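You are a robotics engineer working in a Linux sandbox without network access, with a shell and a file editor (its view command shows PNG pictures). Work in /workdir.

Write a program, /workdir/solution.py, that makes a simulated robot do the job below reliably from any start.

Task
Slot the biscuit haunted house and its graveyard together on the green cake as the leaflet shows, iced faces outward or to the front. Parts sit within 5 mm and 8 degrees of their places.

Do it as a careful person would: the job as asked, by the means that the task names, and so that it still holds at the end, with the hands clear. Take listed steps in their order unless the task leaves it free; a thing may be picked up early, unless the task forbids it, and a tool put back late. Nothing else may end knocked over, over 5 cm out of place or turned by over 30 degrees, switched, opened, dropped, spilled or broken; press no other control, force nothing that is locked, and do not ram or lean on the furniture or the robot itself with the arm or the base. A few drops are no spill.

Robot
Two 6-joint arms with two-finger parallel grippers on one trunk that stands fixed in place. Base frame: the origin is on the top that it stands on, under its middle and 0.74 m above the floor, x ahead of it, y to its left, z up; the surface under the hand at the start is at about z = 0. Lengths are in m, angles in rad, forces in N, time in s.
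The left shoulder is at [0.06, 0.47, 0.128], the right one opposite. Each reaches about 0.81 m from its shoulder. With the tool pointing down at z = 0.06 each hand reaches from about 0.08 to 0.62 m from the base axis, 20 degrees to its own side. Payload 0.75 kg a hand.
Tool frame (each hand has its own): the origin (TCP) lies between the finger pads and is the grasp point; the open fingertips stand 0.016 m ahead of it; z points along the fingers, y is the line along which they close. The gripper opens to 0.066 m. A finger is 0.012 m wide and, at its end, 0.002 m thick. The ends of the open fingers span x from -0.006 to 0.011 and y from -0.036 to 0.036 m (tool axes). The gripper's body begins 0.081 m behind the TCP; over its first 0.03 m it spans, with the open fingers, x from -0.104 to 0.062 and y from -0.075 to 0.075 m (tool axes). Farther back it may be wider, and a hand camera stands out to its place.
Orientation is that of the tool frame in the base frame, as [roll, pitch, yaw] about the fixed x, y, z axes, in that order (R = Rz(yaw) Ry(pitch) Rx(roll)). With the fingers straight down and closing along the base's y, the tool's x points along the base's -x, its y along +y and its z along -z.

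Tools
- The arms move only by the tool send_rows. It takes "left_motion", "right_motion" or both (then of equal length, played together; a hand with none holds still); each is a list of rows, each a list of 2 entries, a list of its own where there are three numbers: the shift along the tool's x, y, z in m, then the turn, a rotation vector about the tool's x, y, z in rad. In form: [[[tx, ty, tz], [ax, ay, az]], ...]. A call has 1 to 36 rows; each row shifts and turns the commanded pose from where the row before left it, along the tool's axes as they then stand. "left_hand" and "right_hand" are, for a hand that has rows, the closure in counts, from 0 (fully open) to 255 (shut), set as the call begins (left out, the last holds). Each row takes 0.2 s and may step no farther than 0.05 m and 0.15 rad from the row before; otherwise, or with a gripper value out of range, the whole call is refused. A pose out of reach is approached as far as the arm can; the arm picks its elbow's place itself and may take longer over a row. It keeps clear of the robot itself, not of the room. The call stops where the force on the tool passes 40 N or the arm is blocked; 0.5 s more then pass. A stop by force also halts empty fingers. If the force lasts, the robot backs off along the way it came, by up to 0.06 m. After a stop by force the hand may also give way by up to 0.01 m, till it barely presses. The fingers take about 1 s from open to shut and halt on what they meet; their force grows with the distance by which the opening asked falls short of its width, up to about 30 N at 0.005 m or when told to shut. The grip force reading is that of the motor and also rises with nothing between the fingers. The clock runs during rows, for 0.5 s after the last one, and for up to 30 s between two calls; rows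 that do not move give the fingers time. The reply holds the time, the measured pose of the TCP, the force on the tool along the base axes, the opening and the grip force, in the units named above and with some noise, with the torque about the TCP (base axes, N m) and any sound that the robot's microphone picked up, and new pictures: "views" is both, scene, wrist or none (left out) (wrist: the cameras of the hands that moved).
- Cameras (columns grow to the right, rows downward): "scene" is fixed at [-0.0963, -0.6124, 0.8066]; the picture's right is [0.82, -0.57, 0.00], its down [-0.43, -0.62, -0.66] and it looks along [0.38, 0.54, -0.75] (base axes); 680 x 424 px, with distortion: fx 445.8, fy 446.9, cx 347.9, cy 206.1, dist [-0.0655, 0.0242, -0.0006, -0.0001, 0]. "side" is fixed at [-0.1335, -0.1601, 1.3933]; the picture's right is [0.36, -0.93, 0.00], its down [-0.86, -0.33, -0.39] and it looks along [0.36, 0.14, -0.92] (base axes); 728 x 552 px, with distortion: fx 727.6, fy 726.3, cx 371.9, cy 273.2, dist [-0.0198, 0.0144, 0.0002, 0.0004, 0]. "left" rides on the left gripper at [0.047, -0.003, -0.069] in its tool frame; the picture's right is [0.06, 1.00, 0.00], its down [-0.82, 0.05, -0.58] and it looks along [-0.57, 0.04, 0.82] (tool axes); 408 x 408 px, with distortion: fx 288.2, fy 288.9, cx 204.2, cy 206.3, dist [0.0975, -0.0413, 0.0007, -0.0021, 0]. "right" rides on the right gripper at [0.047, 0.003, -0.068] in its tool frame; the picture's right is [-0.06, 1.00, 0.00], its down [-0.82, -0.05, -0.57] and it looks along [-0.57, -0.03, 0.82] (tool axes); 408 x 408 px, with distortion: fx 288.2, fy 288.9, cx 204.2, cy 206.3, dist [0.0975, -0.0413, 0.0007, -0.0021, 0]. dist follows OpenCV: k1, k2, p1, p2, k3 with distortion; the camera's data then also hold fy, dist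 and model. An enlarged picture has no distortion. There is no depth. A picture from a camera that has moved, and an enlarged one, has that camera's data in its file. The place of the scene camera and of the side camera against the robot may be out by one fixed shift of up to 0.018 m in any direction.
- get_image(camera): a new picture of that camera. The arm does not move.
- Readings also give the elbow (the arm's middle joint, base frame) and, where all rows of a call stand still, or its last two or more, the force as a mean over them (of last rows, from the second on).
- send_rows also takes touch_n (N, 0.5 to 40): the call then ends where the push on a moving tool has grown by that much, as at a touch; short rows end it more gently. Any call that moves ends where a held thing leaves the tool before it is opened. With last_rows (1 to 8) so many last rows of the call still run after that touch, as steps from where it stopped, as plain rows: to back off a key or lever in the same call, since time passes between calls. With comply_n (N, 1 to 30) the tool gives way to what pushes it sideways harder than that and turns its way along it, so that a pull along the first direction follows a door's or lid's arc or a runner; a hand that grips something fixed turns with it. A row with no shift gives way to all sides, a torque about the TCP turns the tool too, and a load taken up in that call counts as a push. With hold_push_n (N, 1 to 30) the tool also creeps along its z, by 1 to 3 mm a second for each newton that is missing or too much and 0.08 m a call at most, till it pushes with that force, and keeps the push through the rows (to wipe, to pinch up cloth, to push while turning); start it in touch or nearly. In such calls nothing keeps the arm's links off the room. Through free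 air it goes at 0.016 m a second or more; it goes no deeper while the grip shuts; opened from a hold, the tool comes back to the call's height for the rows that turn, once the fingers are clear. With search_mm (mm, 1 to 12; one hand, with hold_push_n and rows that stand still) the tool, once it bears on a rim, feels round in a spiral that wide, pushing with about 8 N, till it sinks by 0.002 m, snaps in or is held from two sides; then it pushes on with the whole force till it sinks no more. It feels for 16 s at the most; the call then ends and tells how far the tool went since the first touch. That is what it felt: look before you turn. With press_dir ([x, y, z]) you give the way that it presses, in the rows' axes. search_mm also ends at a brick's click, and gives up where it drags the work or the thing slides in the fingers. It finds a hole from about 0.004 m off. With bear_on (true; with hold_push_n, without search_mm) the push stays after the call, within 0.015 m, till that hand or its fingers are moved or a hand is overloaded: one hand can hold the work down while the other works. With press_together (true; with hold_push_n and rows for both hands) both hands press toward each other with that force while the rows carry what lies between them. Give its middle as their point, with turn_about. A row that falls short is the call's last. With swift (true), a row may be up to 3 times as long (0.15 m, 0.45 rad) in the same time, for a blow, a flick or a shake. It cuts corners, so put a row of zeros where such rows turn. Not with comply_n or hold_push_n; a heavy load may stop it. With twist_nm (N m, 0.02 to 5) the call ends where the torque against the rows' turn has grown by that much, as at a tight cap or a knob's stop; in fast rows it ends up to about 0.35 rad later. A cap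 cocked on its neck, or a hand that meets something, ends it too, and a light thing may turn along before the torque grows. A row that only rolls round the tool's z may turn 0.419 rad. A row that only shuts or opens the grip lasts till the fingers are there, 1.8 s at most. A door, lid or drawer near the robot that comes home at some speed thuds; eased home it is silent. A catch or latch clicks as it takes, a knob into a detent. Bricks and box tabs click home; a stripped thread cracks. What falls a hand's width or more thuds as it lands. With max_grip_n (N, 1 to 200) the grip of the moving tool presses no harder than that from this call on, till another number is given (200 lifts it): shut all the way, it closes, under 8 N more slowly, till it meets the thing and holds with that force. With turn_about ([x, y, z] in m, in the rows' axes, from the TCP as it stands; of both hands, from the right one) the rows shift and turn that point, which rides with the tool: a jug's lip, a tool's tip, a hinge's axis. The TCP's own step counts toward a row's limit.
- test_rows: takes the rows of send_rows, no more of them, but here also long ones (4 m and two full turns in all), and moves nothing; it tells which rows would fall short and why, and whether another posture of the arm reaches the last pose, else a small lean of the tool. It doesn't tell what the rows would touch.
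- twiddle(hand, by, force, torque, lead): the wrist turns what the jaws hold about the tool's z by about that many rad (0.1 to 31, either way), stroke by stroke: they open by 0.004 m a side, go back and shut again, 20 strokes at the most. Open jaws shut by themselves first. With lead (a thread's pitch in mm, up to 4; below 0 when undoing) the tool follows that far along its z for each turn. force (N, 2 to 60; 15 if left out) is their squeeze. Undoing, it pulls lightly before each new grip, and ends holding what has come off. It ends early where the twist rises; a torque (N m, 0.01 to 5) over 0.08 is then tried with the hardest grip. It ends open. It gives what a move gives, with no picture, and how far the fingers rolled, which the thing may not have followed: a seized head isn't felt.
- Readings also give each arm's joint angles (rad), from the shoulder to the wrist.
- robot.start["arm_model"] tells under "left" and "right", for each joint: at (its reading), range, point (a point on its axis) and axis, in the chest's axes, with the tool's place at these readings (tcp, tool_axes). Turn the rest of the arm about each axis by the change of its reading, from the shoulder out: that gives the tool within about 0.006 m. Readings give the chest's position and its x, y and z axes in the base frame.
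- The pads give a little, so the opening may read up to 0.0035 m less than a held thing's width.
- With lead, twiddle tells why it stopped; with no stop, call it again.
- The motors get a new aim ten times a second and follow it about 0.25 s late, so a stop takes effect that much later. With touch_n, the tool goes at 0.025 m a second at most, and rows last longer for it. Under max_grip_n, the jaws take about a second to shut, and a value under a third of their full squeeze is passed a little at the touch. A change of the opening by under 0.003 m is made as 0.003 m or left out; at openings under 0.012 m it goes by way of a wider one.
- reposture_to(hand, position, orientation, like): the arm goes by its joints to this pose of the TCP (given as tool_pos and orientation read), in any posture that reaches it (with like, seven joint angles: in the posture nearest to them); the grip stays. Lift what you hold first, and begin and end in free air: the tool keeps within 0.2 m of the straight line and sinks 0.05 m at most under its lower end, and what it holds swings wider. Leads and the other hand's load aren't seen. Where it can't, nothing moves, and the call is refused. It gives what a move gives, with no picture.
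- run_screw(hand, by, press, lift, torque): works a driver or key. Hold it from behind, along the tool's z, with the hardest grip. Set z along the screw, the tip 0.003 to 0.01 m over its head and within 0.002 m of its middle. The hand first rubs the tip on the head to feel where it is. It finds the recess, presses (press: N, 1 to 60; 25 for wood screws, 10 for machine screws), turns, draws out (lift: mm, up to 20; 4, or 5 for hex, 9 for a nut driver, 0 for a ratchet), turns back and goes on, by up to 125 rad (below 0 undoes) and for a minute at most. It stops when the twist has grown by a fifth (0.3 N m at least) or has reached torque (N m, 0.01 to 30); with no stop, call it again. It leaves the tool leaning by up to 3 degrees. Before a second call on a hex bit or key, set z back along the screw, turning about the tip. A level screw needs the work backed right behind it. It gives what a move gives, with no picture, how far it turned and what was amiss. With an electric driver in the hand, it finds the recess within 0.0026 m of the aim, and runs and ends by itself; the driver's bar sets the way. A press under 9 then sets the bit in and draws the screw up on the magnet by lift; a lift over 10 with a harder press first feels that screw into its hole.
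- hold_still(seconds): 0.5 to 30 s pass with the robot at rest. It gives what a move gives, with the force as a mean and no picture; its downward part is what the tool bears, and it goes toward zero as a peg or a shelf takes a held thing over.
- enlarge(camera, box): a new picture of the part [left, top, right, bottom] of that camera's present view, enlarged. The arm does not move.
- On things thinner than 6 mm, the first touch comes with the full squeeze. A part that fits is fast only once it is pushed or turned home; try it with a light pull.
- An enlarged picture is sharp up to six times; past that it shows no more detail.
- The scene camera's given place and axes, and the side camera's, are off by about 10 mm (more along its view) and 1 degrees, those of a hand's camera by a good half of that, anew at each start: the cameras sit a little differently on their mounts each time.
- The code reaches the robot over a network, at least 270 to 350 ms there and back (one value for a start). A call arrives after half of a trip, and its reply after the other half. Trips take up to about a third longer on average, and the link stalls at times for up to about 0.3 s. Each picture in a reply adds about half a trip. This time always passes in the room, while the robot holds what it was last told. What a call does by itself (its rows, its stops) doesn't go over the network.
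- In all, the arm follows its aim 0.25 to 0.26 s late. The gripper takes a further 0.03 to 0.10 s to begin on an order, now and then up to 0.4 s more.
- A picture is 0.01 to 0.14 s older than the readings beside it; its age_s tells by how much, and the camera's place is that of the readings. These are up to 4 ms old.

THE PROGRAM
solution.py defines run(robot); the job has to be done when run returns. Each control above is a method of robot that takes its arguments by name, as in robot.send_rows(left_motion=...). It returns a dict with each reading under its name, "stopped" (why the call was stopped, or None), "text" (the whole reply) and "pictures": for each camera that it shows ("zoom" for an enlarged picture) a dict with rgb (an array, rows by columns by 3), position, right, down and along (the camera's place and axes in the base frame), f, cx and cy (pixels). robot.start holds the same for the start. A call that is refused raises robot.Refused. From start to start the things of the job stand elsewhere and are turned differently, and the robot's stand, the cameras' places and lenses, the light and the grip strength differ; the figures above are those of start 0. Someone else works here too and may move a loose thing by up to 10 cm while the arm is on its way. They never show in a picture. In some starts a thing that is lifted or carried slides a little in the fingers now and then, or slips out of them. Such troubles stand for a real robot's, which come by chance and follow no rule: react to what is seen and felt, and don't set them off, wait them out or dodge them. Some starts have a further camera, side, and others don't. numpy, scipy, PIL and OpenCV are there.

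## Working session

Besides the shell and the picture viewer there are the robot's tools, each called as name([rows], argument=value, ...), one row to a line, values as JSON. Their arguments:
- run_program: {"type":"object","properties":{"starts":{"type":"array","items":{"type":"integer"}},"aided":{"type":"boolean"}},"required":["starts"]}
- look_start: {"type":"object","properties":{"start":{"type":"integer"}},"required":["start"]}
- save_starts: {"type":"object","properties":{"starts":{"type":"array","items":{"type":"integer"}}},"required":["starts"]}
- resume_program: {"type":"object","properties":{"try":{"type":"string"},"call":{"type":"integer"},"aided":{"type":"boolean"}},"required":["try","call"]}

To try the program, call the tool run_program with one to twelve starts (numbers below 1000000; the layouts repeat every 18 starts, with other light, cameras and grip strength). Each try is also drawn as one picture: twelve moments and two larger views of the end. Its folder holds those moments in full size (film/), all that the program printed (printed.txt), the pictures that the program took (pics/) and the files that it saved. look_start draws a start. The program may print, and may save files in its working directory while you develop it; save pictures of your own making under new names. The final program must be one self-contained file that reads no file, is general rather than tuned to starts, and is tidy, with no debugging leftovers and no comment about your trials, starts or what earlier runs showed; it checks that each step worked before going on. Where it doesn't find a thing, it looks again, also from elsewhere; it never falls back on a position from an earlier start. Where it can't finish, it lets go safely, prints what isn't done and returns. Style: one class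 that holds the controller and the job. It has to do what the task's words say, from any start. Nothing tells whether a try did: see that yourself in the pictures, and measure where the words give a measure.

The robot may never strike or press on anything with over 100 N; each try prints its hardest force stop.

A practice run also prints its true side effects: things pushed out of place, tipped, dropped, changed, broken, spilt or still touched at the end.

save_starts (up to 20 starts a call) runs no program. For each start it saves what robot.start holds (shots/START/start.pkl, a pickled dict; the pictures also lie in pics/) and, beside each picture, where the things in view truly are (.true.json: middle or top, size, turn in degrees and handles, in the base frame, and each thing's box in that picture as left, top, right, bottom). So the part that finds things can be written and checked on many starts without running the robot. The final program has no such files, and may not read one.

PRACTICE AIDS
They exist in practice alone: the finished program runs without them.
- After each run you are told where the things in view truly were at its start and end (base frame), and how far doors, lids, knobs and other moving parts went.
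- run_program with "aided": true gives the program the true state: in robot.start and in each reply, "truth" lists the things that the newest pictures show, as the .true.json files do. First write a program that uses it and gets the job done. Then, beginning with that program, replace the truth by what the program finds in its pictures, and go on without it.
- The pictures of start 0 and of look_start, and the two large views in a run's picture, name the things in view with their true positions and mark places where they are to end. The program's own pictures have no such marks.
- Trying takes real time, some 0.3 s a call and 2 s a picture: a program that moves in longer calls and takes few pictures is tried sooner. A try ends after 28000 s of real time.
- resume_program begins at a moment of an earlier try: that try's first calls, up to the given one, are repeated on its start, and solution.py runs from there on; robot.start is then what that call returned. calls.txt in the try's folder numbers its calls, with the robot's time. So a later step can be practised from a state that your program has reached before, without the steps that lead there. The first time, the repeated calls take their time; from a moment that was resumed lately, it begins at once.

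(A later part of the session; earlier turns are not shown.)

View /tmp/a.png

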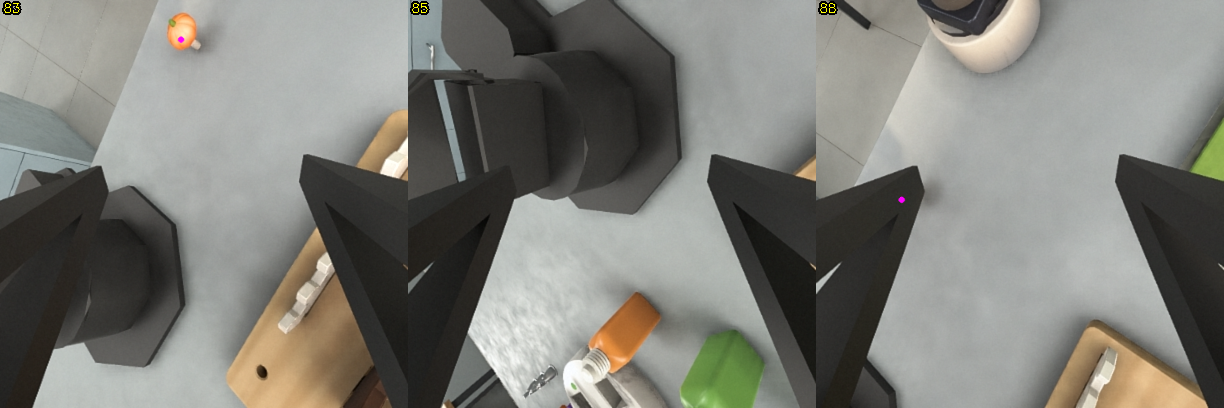

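```bash
cd /workdir/dev; wc -l src/*; cat build.sh; cat x5.py; cat src/0_head* src/a_math*
```

```text
   18 src/0_head.py
  179 src/a_math.py
  127 src/b_shapes.py
  257 src/c_vision.py
  131 src/d_kit.py
   97 src/e_hand.py
  272 src/m_motion.py
  301 src/n_look.py
  101 src/p_job.py
  260 src/q_steps.py
 1743 total
#!/bin/bash
# usage: build.sh [experiment.py]  -> /workdir/solution.py
cd /workdir/dev
cat src/*.py > /workdir/solution.py
if [ -n "$1" ]; then cat dbg.py "$@" >> /workdir/solution.py; fi
python -m py_compile /workdir/solution.py && wc -l /workdir/solution.py
ONLY = None
def run(robot):
    b = make(robot)
    try:
        b.prepare()
        for place in LEAFLET:
            if all(p.place for p in b.parts if p.kind in place.on) and (not ONLY or place.kind in ONLY):
                b.note('=====', place.kind)
                if not b.fill(place):
                    b.note('FAILED', place.kind); print('FAILED', place.kind)
                    if any(arm.load for arm in b.arms): break
        b.recover()
        for arm in b.arms: b.park(arm)
    except Exception: traceback.print_exc(file=_LOG); print(traceback.format_exc()[-600:])
    finish(b)
"""Builds the biscuit haunted house and its graveyard on the green cake.

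The hands' cameras and joints are calibrated on the cake. Each part is then found by its edges,
pinched lightly, handed to the other arm if need be, and lowered into its place while the free
hand's camera watches.
"""
import math
import re
from types import SimpleNamespace as Record

import cv2
import numpy as np
from scipy.optimize import linear_sum_assignment
from scipy.sparse.csgraph import dijkstra
from scipy.spatial.transform import Rotation

MM = 0.001
DEG = math.pi / 180


# ---------------------------------------------------------------- rigid motions
# A pose is a 4 x 4 matrix. Most functions here also take stacks of poses or angles.

X, Y, Z = np.eye(3)
HERE = np.eye(4)


def length(v):
    return np.linalg.norm(v, axis=-1)


def unit(v):
    return v / (length(v)[..., None] + 1e-12)


def about(axis, angle):
    x, y, z = axis
    K = np.array([[0, -z, y], [z, 0, -x], [-y, x, 0]])
    angle = np.asarray(angle)[..., None, None]
    return np.eye(3) + np.sin(angle) * K + (1 - np.cos(angle)) * (K @ K)


def turn(vector):
    return cv2.Rodrigues(np.asarray(vector, float))[0]


def turn_vector(R):
    s = 0.5 * np.array([R[2, 1] - R[1, 2], R[0, 2] - R[2, 0], R[1, 0] - R[0, 1]])
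    sine, cosine = np.linalg.norm(s), 0.5 * (np.trace(R) - 1)
    if cosine < -0.99:
        return Rotation.from_matrix(R).as_rotvec()
    return s * np.arctan2(sine, cosine) / sine if sine > 1e-12 else s


def pose(position=(0, 0, 0), R=np.eye(3)):
    position = np.asarray(position, float)
    T = np.zeros(np.broadcast_shapes(position.shape[:-1], R.shape[:-2]) + (4, 4))
    T[..., :3, :3], T[..., :3, 3], T[..., 3, 3] = R, position, 1
    return T


def spin(axis, angle):
    return pose(R=about(axis, angle))


def flat_pose(x, y, z, yaw):
    return pose((x, y, z), about(Z, yaw))


def yaw_of(T):
    return np.arctan2(T[..., 1, 0], T[..., 0, 0])


def invert(T):
    R = T[..., :3, :3].swapaxes(-1, -2)
    return pose(-(R @ T[..., :3, 3:])[..., 0], R)


def apply(T, points):
    points = np.asarray(points, float)
    origin = T[..., None, :3, 3] if T.ndim > 2 and points.ndim > 1 else T[..., :3, 3]
    return points @ T[..., :3, :3].swapaxes(-1, -2) + origin


def twist(x):
    """The pose that shifts by x[:3] and turns by the rotation vector x[3:]."""
    return pose(x[:3], turn(x[3:6]))


def untwist(T):
    return np.r_[T[:3, 3], turn_vector(T[:3, :3])]


def carried(T):
    """Takes a small shift and turn from the frame T to the frame in which T is given."""
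    R = T[:3, :3]
    return np.block([[R, np.cross(np.eye(3), T[:3, 3]) @ R], [np.zeros((3, 3)), R]])


def shifted(T, by):
    return pose(by) @ T


def turned_at(point, motion):
    """The same turn, made about another point."""
    return pose(point) @ motion @ pose(-np.asarray(point))


def blend(A, B, t):
    R = A[:3, :3] @ turn(t * turn_vector(A[:3, :3].T @ B[:3, :3]))
    return pose(A[:3, 3] + t * (B[:3, 3] - A[:3, 3]), R)


def apart(A, B, point=(0, 0, 0)):
    """Distance (at a point that rides with them) and angle between two poses."""
    return length(apply(A, point) - apply(B, point)), length(turn_vector(A[:3, :3].T @ B[:3, :3]))


def short_of(value, wanted, scale):
    """A cost that is nil from the wanted value up, and one at a scale's length below it."""
    return (np.maximum(wanted - value, 0) / scale) ** 2


# ---------------------------------------------------------------- the arm

UPPER_ARM = np.array([0.05955, 0.0, 0.3])
KINK = math.atan2(UPPER_ARM[0], UPPER_ARM[2])
FOREARM, HAND = 0.3, 0.1998
JOINT_LOW = np.array([-2.2, -1.4, 0.45, -2.6, 0.2, -3.05])
JOINT_HIGH = np.array([2.2, 1.22, 3.10, 2.6, 2.199, 3.05])
JOINT_SETS = np.array([[(k >> bit) & 1 for bit in range(6)] for k in range(1, 64)], float)
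JOINT_TRAVEL = np.array([0.45, 0.4, 0.3, 0.15, 0.15, 0.08])
NUDGE_NOISE = 1e-3 * np.array([0.4, 1.5, 1.0, 0.5, 0.5, 0.5])
ARM_SPREAD = np.array([0.02, 0.02, 0.02, 0.06, 0.06, 0.06] + [0.005] * 6 + [0.002] * 3 + [0.005] * 2)
VIEW_SPREAD = np.array([0.2 * MM] * 3 + [0.0006] * 3)


def frames(q):
    """The poses of the upper arm, the forearm and the tool, seen from the shoulder."""
    upper = about(Z, q[..., 0]) @ about(Y, q[..., 1])
    fore = upper @ about(Y, q[..., 2])
    hand = fore @ about(Z, q[..., 3]) @ about(Y, q[..., 4]) @ about(Z, q[..., 5])
    elbow = upper @ UPPER_ARM
    return (pose(R=upper @ about(Y, KINK)), pose(elbow, fore),
            pose(elbow + FOREARM * fore[..., 2] + HAND * hand[..., 2], hand))


def chain(q):
    """The tool's pose, a point on each joint's axis, and the axes."""
    _, fore, T = frames(q)
    elbow, wrist, level = fore[:3, 3], apply(fore, FOREARM * Z), fore[:3, 1]
    axes = np.array([Z, level, level, fore[:3, 2], fore[:3, :3] @ about(Z, q[3])[:, 1], T[:3, 2]])
    return T, np.array([np.zeros(3), np.zeros(3), elbow, wrist, wrist, wrist]), axes


def joints_for(T):
    """Joint angles (elbow up) for a tool pose seen from the shoulder; stretched if too far."""
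    x, y, z = np.moveaxis(T[..., :3, 3] - HAND * T[..., :3, 2], -1, 0)
    upper = length(UPPER_ARM)
    c = np.clip((x * x + y * y + z * z - upper ** 2 - FOREARM ** 2) / (2 * upper * FOREARM), -1, 1)
    waist, bend = np.arctan2(y, x), np.arccos(c)
    lean = np.arctan2(np.hypot(x, y), z) - np.arctan2(FOREARM * np.sin(bend), upper + FOREARM * c)
    R = about(Y, -lean - bend) @ about(Z, -waist) @ T[..., :3, :3]
    return np.stack([waist, lean - KINK, bend + KINK, np.arctan2(R[..., 1, 2], R[..., 0, 2]),
                     np.arccos(np.clip(R[..., 2, 2], -1, 1)), np.arctan2(R[..., 2, 1], -R[..., 2, 0])], -1)


def jacobian(q, point=(0, 0, 0)):
    """How a point that rides with the tool moves, and how the tool turns, with each joint."""
    T, points, axes = chain(q)
    return np.vstack([np.cross(axes, apply(T, point) - points).T, axes.T])


def spare_travel(q):
    """How far the joint that is nearest to its limit can still go."""
    return np.minimum(q - JOINT_LOW, JOINT_HIGH - q).min(axis=-1)


def eased(count):
    """Shares of a way, in steps that begin and end gently."""
    t = np.arange(1, count + 1) / count
    return t - 0.8 * np.sin(2 * math.pi * t) / (2 * math.pi)


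def give(q):
    """How far a joint's aim lies from its angle at rest (sag under the arm's weight), and by how
    much more when it just moves (friction), rad."""
    T, points, axes = chain(q)
    masses = ((0.8, 2, 0.65 * points[2]), (0.75, 3, 0.4 * points[2] + 0.6 * points[3]),
              (0.9, 6, points[3] + 0.1 * T[:3, 2] - 0.015 * T[:3, 0]))
    torque = np.zeros(6)
    for mass, carried_by, centre in masses:
        lever, a = centre - points[:carried_by], axes[:carried_by]
        torque[:carried_by] += 9.81 * mass * (a[:, 1] * lever[:, 0] - a[:, 0] * lever[:, 1])
    sag = np.array([0.0, -2.0, -0.7, -7.0, -12.0, -20.0]) * torque
    friction = np.array([3.0, 4.5 + 1.7 * abs(torque[1]), 4.5, 3.0, 4.0, 3.0])
    return 1e-3 * sag, 1e-3 * friction
```

```bash
cd /workdir/dev; cat src/b_shapes* src/c_vision*
```

```text
# ---------------------------------------------------------------- shapes
# A shape is an outline in its own x-y plane, given a thickness along its z. A solid is a pair of
# a shape and its pose. What moves is also stood in for by balls: rows of centre and radius.

def rectangle(x0, x1, y0, y1, radius=0.0):
    """An anticlockwise outline, with round corners if a radius is given."""
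    if not radius:
        return np.array([(x0, y0), (x1, y0), (x1, y1), (x0, y1)], float)
    centres = rectangle(x0 + radius, x1 - radius, y0 + radius, y1 - radius)
    angles = (np.arange(4)[:, None] + 2 + np.linspace(0, 1, 6)) * math.pi / 2
    return (centres[:, None] + radius * np.stack([np.cos(angles), np.sin(angles)], -1)).reshape(-1, 2)


def circle(x, y, radius, corners=16):
    angles = np.arange(corners) * 2 * math.pi / corners
    return np.c_[x + radius * np.cos(angles), y + radius * np.sin(angles)]


def mirrored(half):
    """The whole outline from its right half, which runs upward."""
    half = np.array(half, float)
    return np.vstack([half, half[half[:, 0] != 0][::-1] * (-1, 1)])


def along(outline, spacing):
    """Points spread along the sides of an outline, and the direction of each."""
    points, ways = [], []
    for a, b in zip(outline, np.roll(outline, -1, axis=0)):
        count = max(1, round(length(b - a) / spacing))
        points += [a + (b - a) * (k + 0.5) / count for k in range(count)]
        ways += [unit(b - a)] * count
    return np.array(points), np.array(ways)


def rim(outline, z, slopes, spacing=4.0, crease=1.0, contour=1.0):
    """Edge samples round an outline (mm) at the height z. Each row holds the point, the edge's
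    direction, the normals of the two faces that meet there (slopes: degrees from z outward),
    and how plainly the edge shows as a crease between them and as a contour."""
    points, ways = along(outline, spacing)
    one = np.ones(len(points))
    outward = np.c_[ways[:, 1], -ways[:, 0], 0 * one]
    normals = [math.cos(a * DEG) * Z + math.sin(a * DEG) * outward for a in slopes]
    return np.c_[points * MM, z * MM * one, ways, 0 * one, *normals, crease * one, contour * one]


def prism(outline, low, high, edges=None):
    """A shape from an outline and its reach along z, all in mm."""
    cell = max(0.5, np.ptp(outline, axis=0).max() / 400)
    corner = outline.min(axis=0) - 60
    size = np.ceil((outline.max(axis=0) + 60 - corner) / cell).astype(int)
    solid = np.zeros(size[::-1], np.uint8)
    cv2.fillPoly(solid, [np.round((outline - corner) / cell * 16).astype(np.int32)], 1, shift=4)
    outside = cv2.distanceTransform(1 - solid, cv2.DIST_L2, cv2.DIST_MASK_PRECISE)
    inside = cv2.distanceTransform(solid, cv2.DIST_L2, cv2.DIST_MASK_PRECISE)
    box = np.array([[*outline.min(axis=0), low], [*outline.max(axis=0), high]]) * MM
    return Record(outline=outline * MM, box=box, middle=box.mean(axis=0), edges=edges, round=False,
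                  field=(outside - np.maximum(inside - 1, 0)) * cell * MM, corner=corner * MM, cell=cell * MM)


def block(x0, x1, y0, y1, z0, z1):
    return prism(rectangle(x0, x1, y0, y1), z0, z1)


def balls_of(shape, size, extra=0.0):
    """Balls of about this size (mm) that fill a block, each grown by the extra."""
    counts = np.maximum(np.round((shape.box[1] - shape.box[0]) / (size * MM)), 1).astype(int)
    cell = (shape.box[1] - shape.box[0]) / counts
    centres = shape.box[0] + (np.indices(counts).reshape(3, -1).T + 0.5) * cell
    return np.c_[centres, np.full(len(centres), 0.36 * length(cell) + extra * MM)]


def moved_balls(T, balls):
    centres = apply(T, balls[:, :3])
    return np.concatenate([centres, np.broadcast_to(balls[:, 3:], centres.shape[:-1] + (1,))], -1)


def from_outline(shape, points):
    """Signed distance of points from the outline, in the shape's x-y plane or, if the shape is
    round, in the plane through its y axis."""
    rows, columns = shape.field.shape
    x = np.hypot(points[..., 0], points[..., 2]) if shape.round else points[..., 0]
    u, v = (x - shape.corner[0]) / shape.cell, (points[..., 1] - shape.corner[1]) / shape.cell
    column, row = np.clip(u, 0, columns - 1), np.clip(v, 0, rows - 1)
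    near = shape.field[(row + 0.5).astype(int), (column + 0.5).astype(int)]
    return near + np.hypot(u - column, v - row) * shape.cell


def room_of(balls, solids, enough=0.04):
    """For each set in a stack of balls, its least distance from the solids, up to enough."""
    least = np.full(len(balls), enough)
    if not len(balls):
        return least
    reach = balls[..., 3].max() + enough
    low, high = balls[..., :3].min(axis=(0, 1)), balls[..., :3].max(axis=(0, 1))
    flat = balls.reshape(-1, 4)
    for shape, T in solids:
        middle, half = apply(T, shape.middle), abs(T[:3, :3]) @ (shape.box[1] - shape.middle) + reach
        if np.any(middle - half > high) or np.any(middle + half < low):
            continue
        near = np.flatnonzero(abs(flat[:, 0] - middle[0]) < half[0])
        for k in (2, 1):
            near = near[abs(flat[near, k] - middle[k]) < half[k]]
        local = (flat[near, :3] - T[:3, 3]) @ T[:3, :3]
        side = from_outline(shape, local)
        deep = np.maximum(shape.box[0, 2] - local[:, 2], local[:, 2] - shape.box[1, 2])
        gap = np.where((side > 0) & (deep > 0), np.hypot(side, deep), np.maximum(side, deep))
        np.minimum.at(least, near // balls.shape[1], gap - flat[near, 3])
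    return least


def hidden(solids, eye, points, grow=0.0):
    """Which points lie behind one of the solids, seen from the eye (or each from its own)."""
    result = np.zeros(len(points), bool)
    for shape, T in solids:
        start = (points - T[:3, 3]) @ T[:3, :3]
        ray = (eye - points) @ T[:3, :3] + 1e-12
        a, b = (shape.box[0] - grow - start) / ray, (shape.box[1] + grow - start) / ray
        enter = np.maximum(np.minimum(a, b).max(axis=1), 0)
        leave = np.minimum(np.maximum(a, b).min(axis=1), 1)
        hit = np.flatnonzero((leave > enter) & ~result)
        if len(hit):
            t = enter[hit, None] + (leave - enter)[hit, None] * np.linspace(0, 1, 14)
            inside = from_outline(shape, start[hit, None] + t[..., None] * ray[hit, None])
            result[hit] = inside.min(axis=1) < grow
    return result


# ---------------------------------------------------------------- pictures

EDGE_NOISE, EDGE_SAMPLES = 0.6, 40
TABLE_X, TABLE_Y = (-0.1, 0.75), (-0.75, 0.75)


def make_view(picture):
    """A picture with its lens and the camera's pose, as they are given."""
    u, _, v = np.linalg.svd(np.array([picture["right"], picture["down"], picture["along"]]).T)
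    return Record(rgb=np.asarray(picture["rgb"], np.float32), pose=pose(picture["position"], u @ v), vague=[],
                  focal=np.array([picture["f"], picture.get("fy", picture["f"])]),
                  centre=np.array([picture["cx"], picture["cy"]]) - 0.5,
                  dist=np.array(picture.get("dist", np.zeros(5)), float))


def project(view, points):
    local = (points - view.pose[:3, 3]) @ view.pose[:3, :3]
    depth = np.maximum(local[..., 2], 1e-3)
    x, y = local[..., 0] / depth, local[..., 1] / depth
    if view.dist.any():
        k1, k2, p1, p2 = view.dist[:4]
        r2 = np.minimum(x * x + y * y, 1.5)
        radial = 1 + r2 * (k1 + k2 * r2)
        x, y = (x * radial + 2 * p1 * x * y + p2 * (r2 + 2 * x * x),
                y * radial + 2 * p2 * x * y + p1 * (r2 + 2 * y * y))
    return np.stack([x, y], -1) * view.focal + view.centre


def rays(view, pixels):
    """The directions in which the camera sees these pixels."""
    K = np.array([[view.focal[0], 0, view.centre[0]], [0, view.focal[1], view.centre[1]], [0, 0, 1]])
    flat = cv2.undistortPoints(np.array(pixels, float).reshape(-1, 1, 2), K, view.dist)[:, 0]
    return unit(np.c_[flat, np.ones(len(flat))] @ view.pose[:3, :3].T)


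def in_picture(view, pixels, border=3):
    return ((pixels > border) & (pixels < np.array(view.rgb.shape[1::-1]) - 1 - border)).all(axis=-1)


def sample(image, pixels, border=cv2.BORDER_REPLICATE):
    """The image's values at a two-dimensional array of pixel places."""
    return cv2.remap(image, pixels.astype(np.float32), None, cv2.INTER_LINEAR, borderMode=border)


def greenness(rgb):
    return (rgb[..., 1] - 0.25 * rgb[..., 0] - 0.75 * rgb[..., 2]) / (rgb.sum(axis=-1) / 3 + 30) \
        - 1.5 * np.maximum(rgb[..., 0] - rgb[..., 1], 0) / (rgb.sum(axis=-1) / 3 + 30)


def from_above(view, image, height, cell=4 * MM):
    """The image laid on the level plane at this height; rows run along x, columns along y."""
    x, y = np.meshgrid(np.arange(*TABLE_X, cell), np.arange(*TABLE_Y, cell), indexing="ij")
    ground = np.stack([x, y, np.full_like(x, height)], -1)
    return sample(image, project(view, ground), cv2.BORDER_CONSTANT), ground


def match_slab(mask, ground, shape, yaws):
    """The level pose at which a slab's top best covers the mask, with a bare band round it."""
    cell = ground[1, 0, 0] - ground[0, 0, 0]
    half = int(np.linalg.norm(shape.outline, axis=1).max() / cell) + 8
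    steps = np.arange(-half, half + 1) * cell
    around = np.stack([*np.meshgrid(steps, steps, indexing="ij"), np.zeros((len(steps),) * 2)], -1)
    best = (-np.inf, None)
    for yaw in yaws:
        edge = from_outline(shape, around @ about(Z, yaw))
        stencil = ((edge < 0) - 1.0 * ((edge > 4 * MM) & (edge < 20 * MM))) / (edge < 0).sum()
        score = cv2.filter2D(mask, -1, stencil.astype(np.float32), borderType=cv2.BORDER_CONSTANT)
        spot = np.unravel_index(score.argmax(), score.shape)
        if score[spot] > best[0]:
            best = (score[spot], flat_pose(*ground[spot], yaw))
    return best


def orange_spots(view):
    """Where lone orange patches of the pumpkin's size lie on the level of its middle, best first."""
    red, green, blue = np.moveaxis(view.rgb, -1, 0)
    orange = np.float32((red - blue > 0.5 * red + 10) & (green < 0.76 * red) & (green > 0.3 * red))
    mask, ground = from_above(view, orange, 25 * MM, 2 * MM)
    radius = np.hypot(*np.mgrid[-17:18, -17:18]) * 2
    disc, ring = radius < 14, (radius > 24) & (radius < 34)
    score = cv2.filter2D(mask, -1, np.float32(disc / disc.sum() - 1.3 * ring / ring.sum()))
    count, labels = cv2.connectedComponents(np.uint8(score > 0.4))
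    patches = sorted([labels == k for k in range(1, count)], key=lambda patch: -score[patch].max())
    return [np.average(ground[patch], axis=0, weights=score[patch] - 0.4) for patch in patches]


def crossing(views, points):
    """Where the lines of sight to these points come nearest, and how far they miss it."""
    eyes = np.array([view.pose[:3, 3] for view in views])
    across = np.eye(3) - np.einsum("ki,kj->kij", *[unit(points - eyes)] * 2)
    point = np.linalg.solve(across.sum(axis=0), np.einsum("kij,kj->i", across, eyes))
    return point, length(np.einsum("kij,kj->ki", across, point - eyes)).max()


# ---------------------------------------------------------------- fitting edges

def round_contour(shape, eye):
    """The sides of a round shape's stalks and the contour of its body, which move with the eye."""
    side = unit(np.cross(Y, eye))
    stalks = [np.r_[sign * radius * side + y * Y, Y, 1] for sign in (-1, 1) for radius, y in shape.stalks]
    axes, ring = np.array([side, np.cross(unit((eye - shape.centre) / shape.radii), side)]), circle(0, 0, 1, 40)
    body = np.c_[shape.centre + ring @ axes * shape.radii, unit(ring[:, ::-1] * (-1, 1) @ axes * shape.radii)]
    return np.vstack([stalks, np.c_[body, np.full(len(body), 0.4)]])


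def facing_edges(shape, eye):
    """Rows of point, direction and weight for the edges that face an eye in the shape's frame."""
    edges = shape.edges
    sight = unit(eye - edges[:, :3])
    one, other = (edges[:, 6:9] * sight).sum(axis=1), (edges[:, 9:12] * sight).sum(axis=1)
    weight = np.where(np.minimum(one, other) < 0, edges[:, 13], edges[:, 12])
    keep = (np.maximum(one, other) > 0.05) & (weight > 0) & (abs((edges[:, 3:6] * sight).sum(axis=1)) < 0.97)
    facing = np.c_[edges[:, :6], weight][keep]
    return np.vstack([facing, round_contour(shape, eye)]) if shape.round else facing


def visible_edges(view, members, T, solids=()):
    """The edge samples of some solids that the camera should see, in the frame T: points,
    directions, weights. Other solids hide what is behind them, the view's vague ones with a margin."""
    eye, rows = view.pose[:3, 3], []
    for shape, U in members:
        edges = facing_edges(shape, apply(invert(U), eye))
        rows.append(np.c_[apply(U, edges[:, :3]), edges[:, 3:6] @ U[:3, :3].T, edges[:, 6]])
    edges = np.vstack(rows)
    edges = edges[in_picture(view, project(view, edges[:, :3]))]
    edges = edges[~hidden(solids, eye, edges[:, :3], -0.7 * MM)]
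    edges = edges[~hidden(view.vague, eye, edges[:, :3], 1.5 * MM)]
    return apply(invert(T), edges[:, :3]), edges[:, 3:6] @ T[:3, :3], edges[:, 6]


def edge_normals(view, points, ways):
    """Where edge samples fall in the picture, and the normal of each there."""
    pixels = project(view, points)
    tangent = unit(project(view, points + 1e-4 * ways) - pixels)
    return pixels, np.c_[-tangent[:, 1], tangent[:, 0]]


def stressed(rgb):
    """Colours, with their hue counting for more than their brightness."""
    return 1.6 * rgb - rgb.mean(axis=-1, keepdims=True)


def tones(view):
    """The picture on a scale where a step counts alike in light and in shade."""
    if not hasattr(view, "tones"):
        view.tones = stressed(np.log(view.rgb + 25)).astype(np.float32)
    return view.tones


def edge_maps(view, blur):
    """For each of eight directions, how clearly an edge with that normal passes each pixel."""
    image = cv2.GaussianBlur(tones(view), (0, 0), 0.9)
    gx, gy = [np.atleast_3d(cv2.Sobel(image, cv2.CV_32F, 1 - k, k, scale=1 / 8)) for k in (0, 1)]
    xx, xy, yy = (gx * gx).sum(axis=2), (gx * gy).sum(axis=2), (gy * gy).sum(axis=2)
    total = xx + yy + 1e-9
    maps = []
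    for angle in np.arange(8) * math.pi / 8:
        c, s = math.cos(angle), math.sin(angle)
        share = (c * c * xx + 2 * c * s * xy + s * s * yy) / total
        maps.append(cv2.GaussianBlur((share * share) ** 2 * total / (total + 0.03 ** 2), (0, 0), blur))
    return np.array(maps)


def evidence(view, maps, placed, ways, weight, shifts):
    """How well some edge samples lie on a picture's edges when they are moved by each shift."""
    _, normal = edge_normals(view, placed, ways)
    bins = np.round(np.arctan2(normal[:, 1], normal[:, 0]) * 8 / math.pi).astype(int) % 8
    pixels = project(view, placed + shifts[:, None])
    inside = in_picture(view, pixels, 0)
    pixels = (pixels * inside[..., None] + 0.5).astype(int)
    return (maps[bins, pixels[..., 1], pixels[..., 0]] * inside) @ weight


def search(sights, poses, shifts, blur):
    """The best of all poses, each moved by all shifts. A sight is a view and edge samples."""
    score = np.zeros((len(poses), len(shifts)))
    for view, edges in sights:
        maps, every = edge_maps(view, blur), max(1, len(edges[0]) // 100)
        points, ways, weight = [a[::every] for a in edges]
        for k, T in enumerate(poses if len(points) else ()):
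            score[k] += evidence(view, maps, apply(T, points), ways @ T[:3, :3].T, weight * every, shifts)
    k, n = np.unravel_index(score.argmax(), score.shape)
    return shifted(poses[k], shifts[n])


def likeliest(views, shape, poses, shifts, solids):
    """Like search, for poses that show different edges: those that are missing count against one."""
    score = np.zeros((len(poses), len(shifts)))
    for view in views:
        maps = edge_maps(view, 0.9 * MM * view.focal[0] / length(view.pose[:3, 3] - poses[0, :3, 3])) - 0.1
        for k, T in enumerate(poses):
            score[k] += evidence(view, maps, *visible_edges(view, [(shape, T)], HERE, solids + [(shape, T)]), shifts)
    k, n = np.unravel_index(score.argmax(), score.shape)
    return shifted(poses[k], shifts[n])


def leanings(widest, step):
    """Turns that lean the y axis every way, in even steps up to an angle."""
    return np.array([spin(about(Y, heading) @ X, tilt) for tilt in np.arange(0, widest, step)
                     for heading in np.linspace(0, 2 * math.pi, 1 + int(2 * math.pi * math.sin(tilt) / step), False)])


def grid(*spans):
    """All sums of one multiple of each step; a span is (step vector, multiples either way)."""
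    points = np.zeros((1, 3))
    for step, count in spans:
        points = (points[:, None] + np.arange(-count, count + 1)[:, None] * step).reshape(-1, 3)
    return points


def nearest_edges(view, pixels, normal, reach):
    """How far along each normal the picture's edge lies (pixels), and how strong it is."""
    steps = np.arange(-reach - 1.5, reach + 1.51, 0.5)
    tangent = normal[:, ::-1] * (1, -1)
    line = pixels[:, None] + steps[:, None] * normal[:, None]
    profile = sum(sample(view.rgb, line + k * tangent[:, None]) for k in (-1, 0, 1)) / 3
    change = profile[:, 2:] - profile[:, :-2]
    level = profile[:, 1:-1] + 25
    slope, contrast = length(stressed(change)), length(stressed(change / level))[:, 1:-1]
    before, here, after = slope[:, :-2], slope[:, 1:-1], slope[:, 2:]
    steps = steps[2:-2]
    peaks = (here >= before) & (here >= after)
    pick = np.argmax(peaks * contrast / (contrast + 0.1) * np.exp(-0.5 * (steps / reach) ** 2), axis=1)
    a, b, c, strength, found = [v[np.arange(len(pick)), pick] for v in (before, here, after, contrast, peaks)]
    return steps[pick] + 0.25 * (a - c) / np.minimum(a - 2 * b + c, -1e-9) * found, strength * found


def refine(sights, T, spread, reaches=(5, 4, 3, 2, 2), prior=None):
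    """Moves a shape's pose till its edges lie on those of the pictures. A sight is (view, edge
    samples); spread is how far the pose may be from the prior, along and about its own axes.
    Gives the pose, the share of the edges found, and the information about the pose."""
    prior = T if prior is None else prior
    stiffness = np.diag(1 / np.asarray(spread, float) ** 2)
    sights = [(view, edges) for view, edges in sights if len(edges[0]) >= 4]
    if not sights:
        return Record(pose=T, support=0.0, count=0, information=np.zeros((6, 6)))
    for reach in reaches:
        rows = []
        for view, (points, ways, weight) in sights:
            pixels, normal = edge_normals(view, apply(T, points), ways @ T[:3, :3].T)
            offset, strength = nearest_edges(view, pixels, normal, reach)
            slopes = [((project(view, apply(T @ twist(1e-5 * e), points)) - pixels) * normal).sum(axis=1)
                      for e in np.eye(6)]
            clear = strength ** 2 / (strength ** 2 + 0.03 ** 2) * in_picture(view, pixels)
            worth = np.full(len(clear), min(1, EDGE_SAMPLES / weight.sum()) / EDGE_NOISE ** 2)
            rows.append(np.c_[np.array(slopes).T / 1e-5, offset, weight, clear, worth])
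        J, (offset, weight, clear, worth) = np.vstack(rows)[:, :6], np.vstack(rows)[:, 6:].T
        drift, step = untwist(invert(prior) @ T), np.zeros(6)
        for scale in (reach / 2, reach / 3, reach / 4, reach / 4):
            trust = weight * clear * worth / (1 + ((offset - J @ step) / scale) ** 2) ** 2
            information = J.T @ (trust[:, None] * J)
            step = np.linalg.solve(information + stiffness, J.T @ (trust * offset) - stiffness @ drift)
        T = T @ twist(step)
    support = weight @ (clear * (abs(offset - J @ step) < 1.0)) / weight.sum()
    return Record(pose=T, support=support, count=len(weight), information=information)
```

```bash
cd /workdir/dev; cat src/d_kit* src/e_hand*
```

```text
# ---------------------------------------------------------------- the kit (mm)
# The cake's frame lies on its top, in the middle of the house: x to the back, y to the left.
# A rack's lies on the table, under its gable. A part's lies at its foot: y up, z out of the icing.

CAKE_TOP = 21.5 * MM
CAKE_MIDDLE = np.array([-40, -45, 0]) * MM
SLOTS = [(50, 0, 7.6, 60.6), (-50, 0, 7.6, 60.6), (0, 48, 50.6, 7.6), (0, -48, 50.6, 7.6),
         (12, -145, 7.6, 36.6), (-70, -107, 7.6, 24.6), (-70, -167, 7.6, 24.6), (-122, -140, 7.6, 24.6),
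         (-92, 55, 7.6, 24.6), (-134, 63, 7.6, 44.6), (-134, -63, 7.6, 44.6)]
PEG_HOLE = (-94, -50)
UPRIGHT = pose(R=np.array([-Y, Z, -X]).T)


def cake_shape():
    """The cake. Its outline, slots and hole are chamfered; a path of low stones lies on it."""
    edges = []
    for z, back, slopes, crease in ((-1.5, 0, (45, 90), 1.0), (0, 1.5, (0, 45), 0.0)):
        edges.append(rim(rectangle(back - 150, 70 - back, back - 200, 110 - back, 12 - back), z, slopes, 12, 0.3 * crease))
        edges.append(rim(circle(*PEG_HOLE, 4.5 + back, 10)[::-1], z, slopes, crease=crease))
        for x, y, deep, wide in SLOTS:
            a, b = deep / 2 + back, wide / 2 + back
            edges.append(rim(rectangle(x - a, x + a, y - b, y + b)[::-1], z, slopes, crease=crease))
    for k in range(4):
        for radius, z, slopes in ((7.3, 1, (0, 50)), (8.2, 0, (180, 50))):
            edges.append(rim(circle(-68 - 22 * k, 3 if k % 2 else -3, radius, 12), z, slopes, crease=0))
    return prism(rectangle(-150, 70, -200, 110, 12), -CAKE_TOP / MM, 0, np.vstack(edges))


def rack_shape():
    outline = rectangle(-242, 22, -120, 120, 9)
    return prism(outline, 0, 22, rim(outline, 22, (0, 90), 12, crease=0.2, contour=0.6))


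def biscuit(half):
    """A biscuit's shape, with its balls, its area and its centre of mass."""
    outline = mirrored(half)
    shape = prism(outline, -3.5, 3.5, np.vstack([rim(outline, 3.2, (0, 90), 2.5, crease=0.2),
                                                 rim(outline, -3.2, (180, 90), 2.5, crease=0.2)]))
    points = np.vstack([outline, along(outline, 14)[0]]) * MM
    shape.balls = np.c_[points, np.zeros(len(points)), np.full(len(points), 3.5 * MM)]
    moments = cv2.moments(outline.astype(np.float32))
    shape.area, shape.centre = moments["m00"] * MM ** 2, moments["m01"] / moments["m00"] * MM * Y
    return shape


def pumpkin():
    """A ribbed body with a peg and a stem. Its fixed edges are the rings at their ends."""
    body = [(15.5 * math.cos(a), 28 + 12 * math.sin(a)) for a in np.arange(-75, 76, 15) * DEG]
    shape = biscuit([(3, 0), (4, 1), *body, (2.3, 40), (1.9, 45)])
    shape.box[:, 2], shape.round, shape.centre = (-22 * MM, 22 * MM), True, 28 * MM * Y
    rings = np.vstack([rim(circle(0, 0, radius, 10), height, slopes, crease=crease) for radius, height, slopes, crease in
                       ((3.2, 0, (180, 135), 0.2), (4, 1, (135, 90), 0), (4, 16.4, (90, 170), 1),
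                        (2.3, 39.8, (90, 0), 1), (1.9, 45, (0, 90), 0.2))])
    shape.edges = np.c_[(rings[:, :12].reshape(-1, 3) @ about(X, 90 * DEG)).reshape(-1, 12), rings[:, 12:]]
    shape.stalks = np.array([(4, y) for y in np.arange(2, 16, 1.5)] + [(2.2, 41), (2.1, 42.5), (2, 44)]) * MM
    shape.radii = np.array([15.5, 12, 15.5]) * MM
    shape.balls = np.array([(0, 4, 0, 5), (0, 12, 0, 5), (0, 28, 0, 16), (0, 43, 0, 2)]) * MM
    return shape


CAKE, RACK = cake_shape(), rack_shape()
GABLE = biscuit([(30, 0), (30, 16), (55, 16), (55, 64), (59.5, 66.2), (76.5, 80.3), (73, 84.3), (68.6, 83.4),
                 (61.8, 77.3), (5.4, 144.5), (4, 142.5), (4, 129.5)])
BRANCHES = np.array([(25, 0), (14, 30), (27, 42), (42, 44), (40, 53), (26, 54), (32, 74), (23, 76), (14, 57), (12, 86)])
SHAPES = {
    "plain gable": GABLE,
    "house front": GABLE,
    "side wall": biscuit([(25, 0), (25, 16), (45.5, 16), (45.5, 82)]),
    "bat": biscuit([(44, 0), (46, 2), (46, 10), (54.6, 10), (54.6, 2), (56, 0), (64, 0), (64, 34), (52, 40),
                    (66, 56), (36.5, 68), (22.5, 54), (10.5, 52), (9, 70), (4, 62)]),
    "roof": biscuit([(43, 0), (45.3, 3), (45.3, 8), (55, 8), (55, 3), (57.2, 0), (68, 0), (68, 93)]),
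    "split tree": biscuit([(18, 0), (18, 16), *(BRANCHES + (0, 16)), (6.2, 102), (4.2, 98.5), (4.1, 51.8)]),
    "pointed tree": biscuit([(4.1, 36), (4.2, 2.8), (6.1, 0), *BRANCHES, (0, 98)]),
    "gravestone": biscuit([(12, 0), (12, 16), (16, 16), (16, 42), (14, 50), (8, 56), (0, 58)]),
    "ghost": biscuit([(12, 0), (12, 16), (18, 16), (14, 36), (22, 46), (13, 50), (12, 62), (6, 68), (0, 70)]),
    "fence": biscuit([(22, 0), (22, 16), (31, 16), (31, 42), (24.8, 51), (18.5, 42), (18.5, 33), (6.2, 33),
                      (6.2, 42), (0, 51)]),
    "pumpkin": pumpkin(),
}
SEATS = {
    "left": [("house front", 0, 0), ("split tree", -75, 60), ("pointed tree", -75, -60),
             ("side wall", -150, 62), ("side wall", -150, -62), ("gravestone", -220, 96.4),
             ("gravestone", -220, 34.4), ("gravestone", -220, -27.6), ("ghost", -220, -91.6)],
    "right": [("plain gable", 0, 0), ("roof", -55, 0), ("roof", -110, 0), ("bat", -165, 0),
              ("fence", -220, 85), ("fence", -220, -8)],
}


def standing(x, y, z=-16, yaw=0, lean=0):
    """The pose of a part with its foot here; at no yaw its icing faces the front."""
    return flat_pose(x * MM, y * MM, z * MM, yaw * DEG) @ UPRIGHT @ spin(X, -lean * DEG)


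def place(kind, poses, clear=55, mouth=16, skew=0, steeper=0, on=()):
    """Where a part goes: equally good poses, the lifts (mm) at which it is clear of all and at
    which it begins to engage, the yaw with which it comes down, how much steeper than it will
    lie it is set on its notches, and the kinds that carry it."""
    return Record(kind=kind, poses=poses, clear=clear * MM, mouth=mouth * MM, skew=skew * DEG, on=on,
                  release=pose(1.3 * MM * Z * bool(steeper)) @ turned_at(np.array([0, 8, 3.5]) * MM, spin(X, steeper * DEG)))


GABLES = ("plain gable", "house front")
LEAFLET = [
    place("plain gable", [standing(50, 0)], clear=45),
    place("house front", [standing(-50, 0)], clear=45),
    place("side wall", [standing(0, 48, yaw=-90)], clear=115, skew=32),
    place("side wall", [standing(0, -48, yaw=90)], clear=115, skew=32),
    place("bat", [standing(0, 0, 103.5, yaw) for yaw in (90, -90)], mouth=25, on=GABLES),
    place("roof", [standing(0, 69.6, 57.4, -90, 40)], clear=40, mouth=10, steeper=30, on=GABLES),
    place("roof", [standing(0, -69.6, 57.4, 90, 40)], clear=40, mouth=10, steeper=30, on=GABLES),
    place("split tree", [standing(12, -145)]),
    place("pointed tree", [standing(12, -145, 0, yaw) for yaw in (90, -90)], 110, 86, on=("split tree",)),
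    place("gravestone", [standing(-70, -107)]),
    place("gravestone", [standing(-70, -167)]),
    place("gravestone", [standing(-122, -140)]),
    place("pumpkin", [standing(*PEG_HOLE, yaw=yaw) for yaw in range(0, 360, 20)]),
    place("ghost", [standing(-92, 55)]),
    place("fence", [standing(-134, 63)]),
    place("fence", [standing(-134, -63)]),
]

# What the arms keep away from, in the cake's frame: the table, the walls of its corner, the
# leaning leaflet and the other things on the right.
ROOM = [(block(-600, 400, -1200, 600, -150, -21.5), HERE), (block(-800, 400, 520, 700, -50, 900), HERE),
        (block(320, 500, -1200, 600, -50, 900), HERE),
        (prism(np.array([(98, -22), (320, -22), (320, 255), (262, 255)]), -215, 310), spin(X, 90 * DEG)),
        (block(30, 110, -660, -570, -22, 165), HERE), (block(-78, 0, -690, -612, -22, 110), HERE),
        (block(-170, 400, -1200, -685, -22, 110), HERE)]
RACK_ZONES = {"left": block(-250, 180, 150, 460, -22, 135), "right": block(-270, 200, -560, -220, -22, 135)}


# ---------------------------------------------------------------- the robot's own shape (mm)

PINCH = np.array([4.5, 0, 14]) * MM
WIDE_OPEN = 66 * MM
BESIDE_BISCUIT, RUN_UP, PINCH_STROKE = 8.0 * MM, 10.6 * MM, 4.2 * MM
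GENTLE_GRIP, SURE_GRIP = 4, 1.6
SWING_LIMIT = 1.2e-4
HANDOVER_COST = 5
HAND_BLOCKS = [block(-22, 23, -76, 76, -101, -70), block(22, 65, -12, 12, -93, -70),
               block(-112, -39, -28, 28, -140, -92), block(-39, 33, -32, 32, -230, -84)]
FINGER_BLOCKS = [block(-2, 11, 0, 4, 12, 17.5), block(-4, 13, 0, 8, 3, 12), block(-9, 15, 1, 13, -8, 3),
                 block(-15, 19, 2, 20, -26, -8), block(-26, 28, 2, 26, -72, -26)]
UPPER_BLOCKS = [block(-22, 22, -25, 25, 0, 315), block(-10, 90, -35, 35, 270, 330)]
FOREARM_BLOCKS = [block(-22, 22, -25, 25, 0, 150), block(-32, 32, -36, 36, 150, 310)]
PEDESTAL = [prism(circle(0, 0, 112, 8), -128, -95), prism(circle(0, 0, 72, 8), -95, 35),
            block(-205, 0, -45, 45, -128, -80)]
POLE = [(prism(circle(5, 0, 55), 0, 75), HERE), (block(-25, 25, -25, 25, 0, 700), pose(0.02 * X) @ spin(Y, -0.32)),
        (block(-190, -50, -70, 70, 590, 740), HERE)]
MIRROR = np.diag([1.0, -1.0, 1.0, 1.0])

HAND_BALLS = np.vstack([balls_of(b, size, 5) for b, size in zip(HAND_BLOCKS, (27, 23, 26, 36))])
JUTTING_BALLS = np.vstack([balls_of(b, 27) for b in HAND_BLOCKS[:3]])
FINGER_BALLS = np.vstack([balls_of(b, size) for b, size in zip(FINGER_BLOCKS, (4.5, 8, 12, 17, 23))])
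UPPER_BALLS = np.vstack([balls_of(b, size, 2) for b, size in zip(UPPER_BLOCKS, (45, 33))])[3:]
FOREARM_BALLS = np.vstack([balls_of(b, size, 3) for b, size in zip(FOREARM_BLOCKS, (45, 55))])


def finger_poses(gap):
    return [side @ pose(gap / 2 * Y) for side in (HERE, MIRROR)]


def finger_solids(T, gap):
    return [(b, T @ F) for b in FINGER_BLOCKS for F in finger_poses(gap)]


def hand_solids(T, gap):
    return [(b, T) for b in HAND_BLOCKS] + finger_solids(T, gap)


def hand_balls(gap):
    return np.vstack([HAND_BALLS] + [moved_balls(F, FINGER_BALLS) for F in finger_poses(gap)])


def random_grips(shape, random):
    """Tool poses, in a part's frame, that pinch its faces from all sides, and the cost of each."""
    count = 1500 if shape.round else 24000
    widest = 1.3 * SWING_LIMIT / shape.area
    points = random.uniform(*np.clip(shape.box, (-widest, 0, 0), (widest, 1, 0)), (count, 3))
    base = spin(X, 90 * DEG) @ spin(Z, math.pi * random.integers(0, 2, count)) @ pose(-PINCH)
    grips = spin(Z, random.uniform(-math.pi, math.pi, count)) @ base
    if shape.round:
        return pose(shape.centre) @ spin(Y, random.uniform(0, 2 * math.pi, count)) @ grips @ pose(2 * MM * Z), np.zeros(count)
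    grips = pose(points) @ grips
    pad = apply(grips, PINCH + np.array([(0, 0, 0), (-6, 0, 2), (6, 0, 2)]) * MM)
    depth = -from_outline(shape, pad)
    keep = (depth[:, 0] > 3.5 * MM) & (depth.min(axis=1) > 0)
    grips, depth = grips[keep][:12000], depth[keep][:12000]
    keep = room_of(moved_balls(grips, HAND_BALLS), [(shape, HERE)], 5 * MM) > 2 * MM
    cost = short_of(depth, np.array([12, 9, 9]) * MM, 4 * MM).mean(axis=1) + (way_out(shape, grips) / 0.08) ** 2
    return grips[keep], cost[keep]


def way_out(shape, grips):
    """How far the tool has to draw back till its fingers are clear of the part."""
    local = apply(invert(grips), shape.balls[:, :3])
    deep = np.where(abs(local[..., 0]) < 35 * MM, shape.balls[:, 3] - local[..., 2], 0)
    return deep.max(axis=-1) + 32 * MM


def drawn_back(T, distance):
    return T @ pose(-np.multiply.outer(distance, Z))


def squared(grip):
    """The nearest grip in which the fingers lie flat on a biscuit's faces."""
    y, z = Z * np.sign(grip[2, 1]), unit(grip[:3, 2] * (1, 1, 0))
    return pose(apply(grip, PINCH) * (1, 1, 0), np.array([np.cross(y, z), y, z]).T) @ pose(-PINCH)


def lever(shape, T, grips):
    """The way from the pinch to the centre of mass, for a part at this pose."""
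    return (T[..., :3, :3] @ (shape.centre - apply(grips, PINCH))[..., None])[..., 0]


def swing(shape, T, grips):
    """How hard a part's weight turns it between the fingers; at one, a light pinch still holds."""
    torque = np.cross(lever(shape, T, grips), Z) * shape.area
    return abs((torque * (T @ grips)[..., :3, 1]).sum(axis=-1)) / SWING_LIMIT


def leverage(shape, T, grips):
    """The cost of a part's weight twisting it in the fingers."""
    arm, turning = lever(shape, T, grips), swing(shape, T, grips)
    cost = turning ** 2 + short_of(1.1, turning, 0.1) + (length(arm[..., :2]) / 0.05) ** 2
    return np.where(turning < 1.8, cost + short_of(-arm[..., 2], 0.01, 0.03), np.inf)
```

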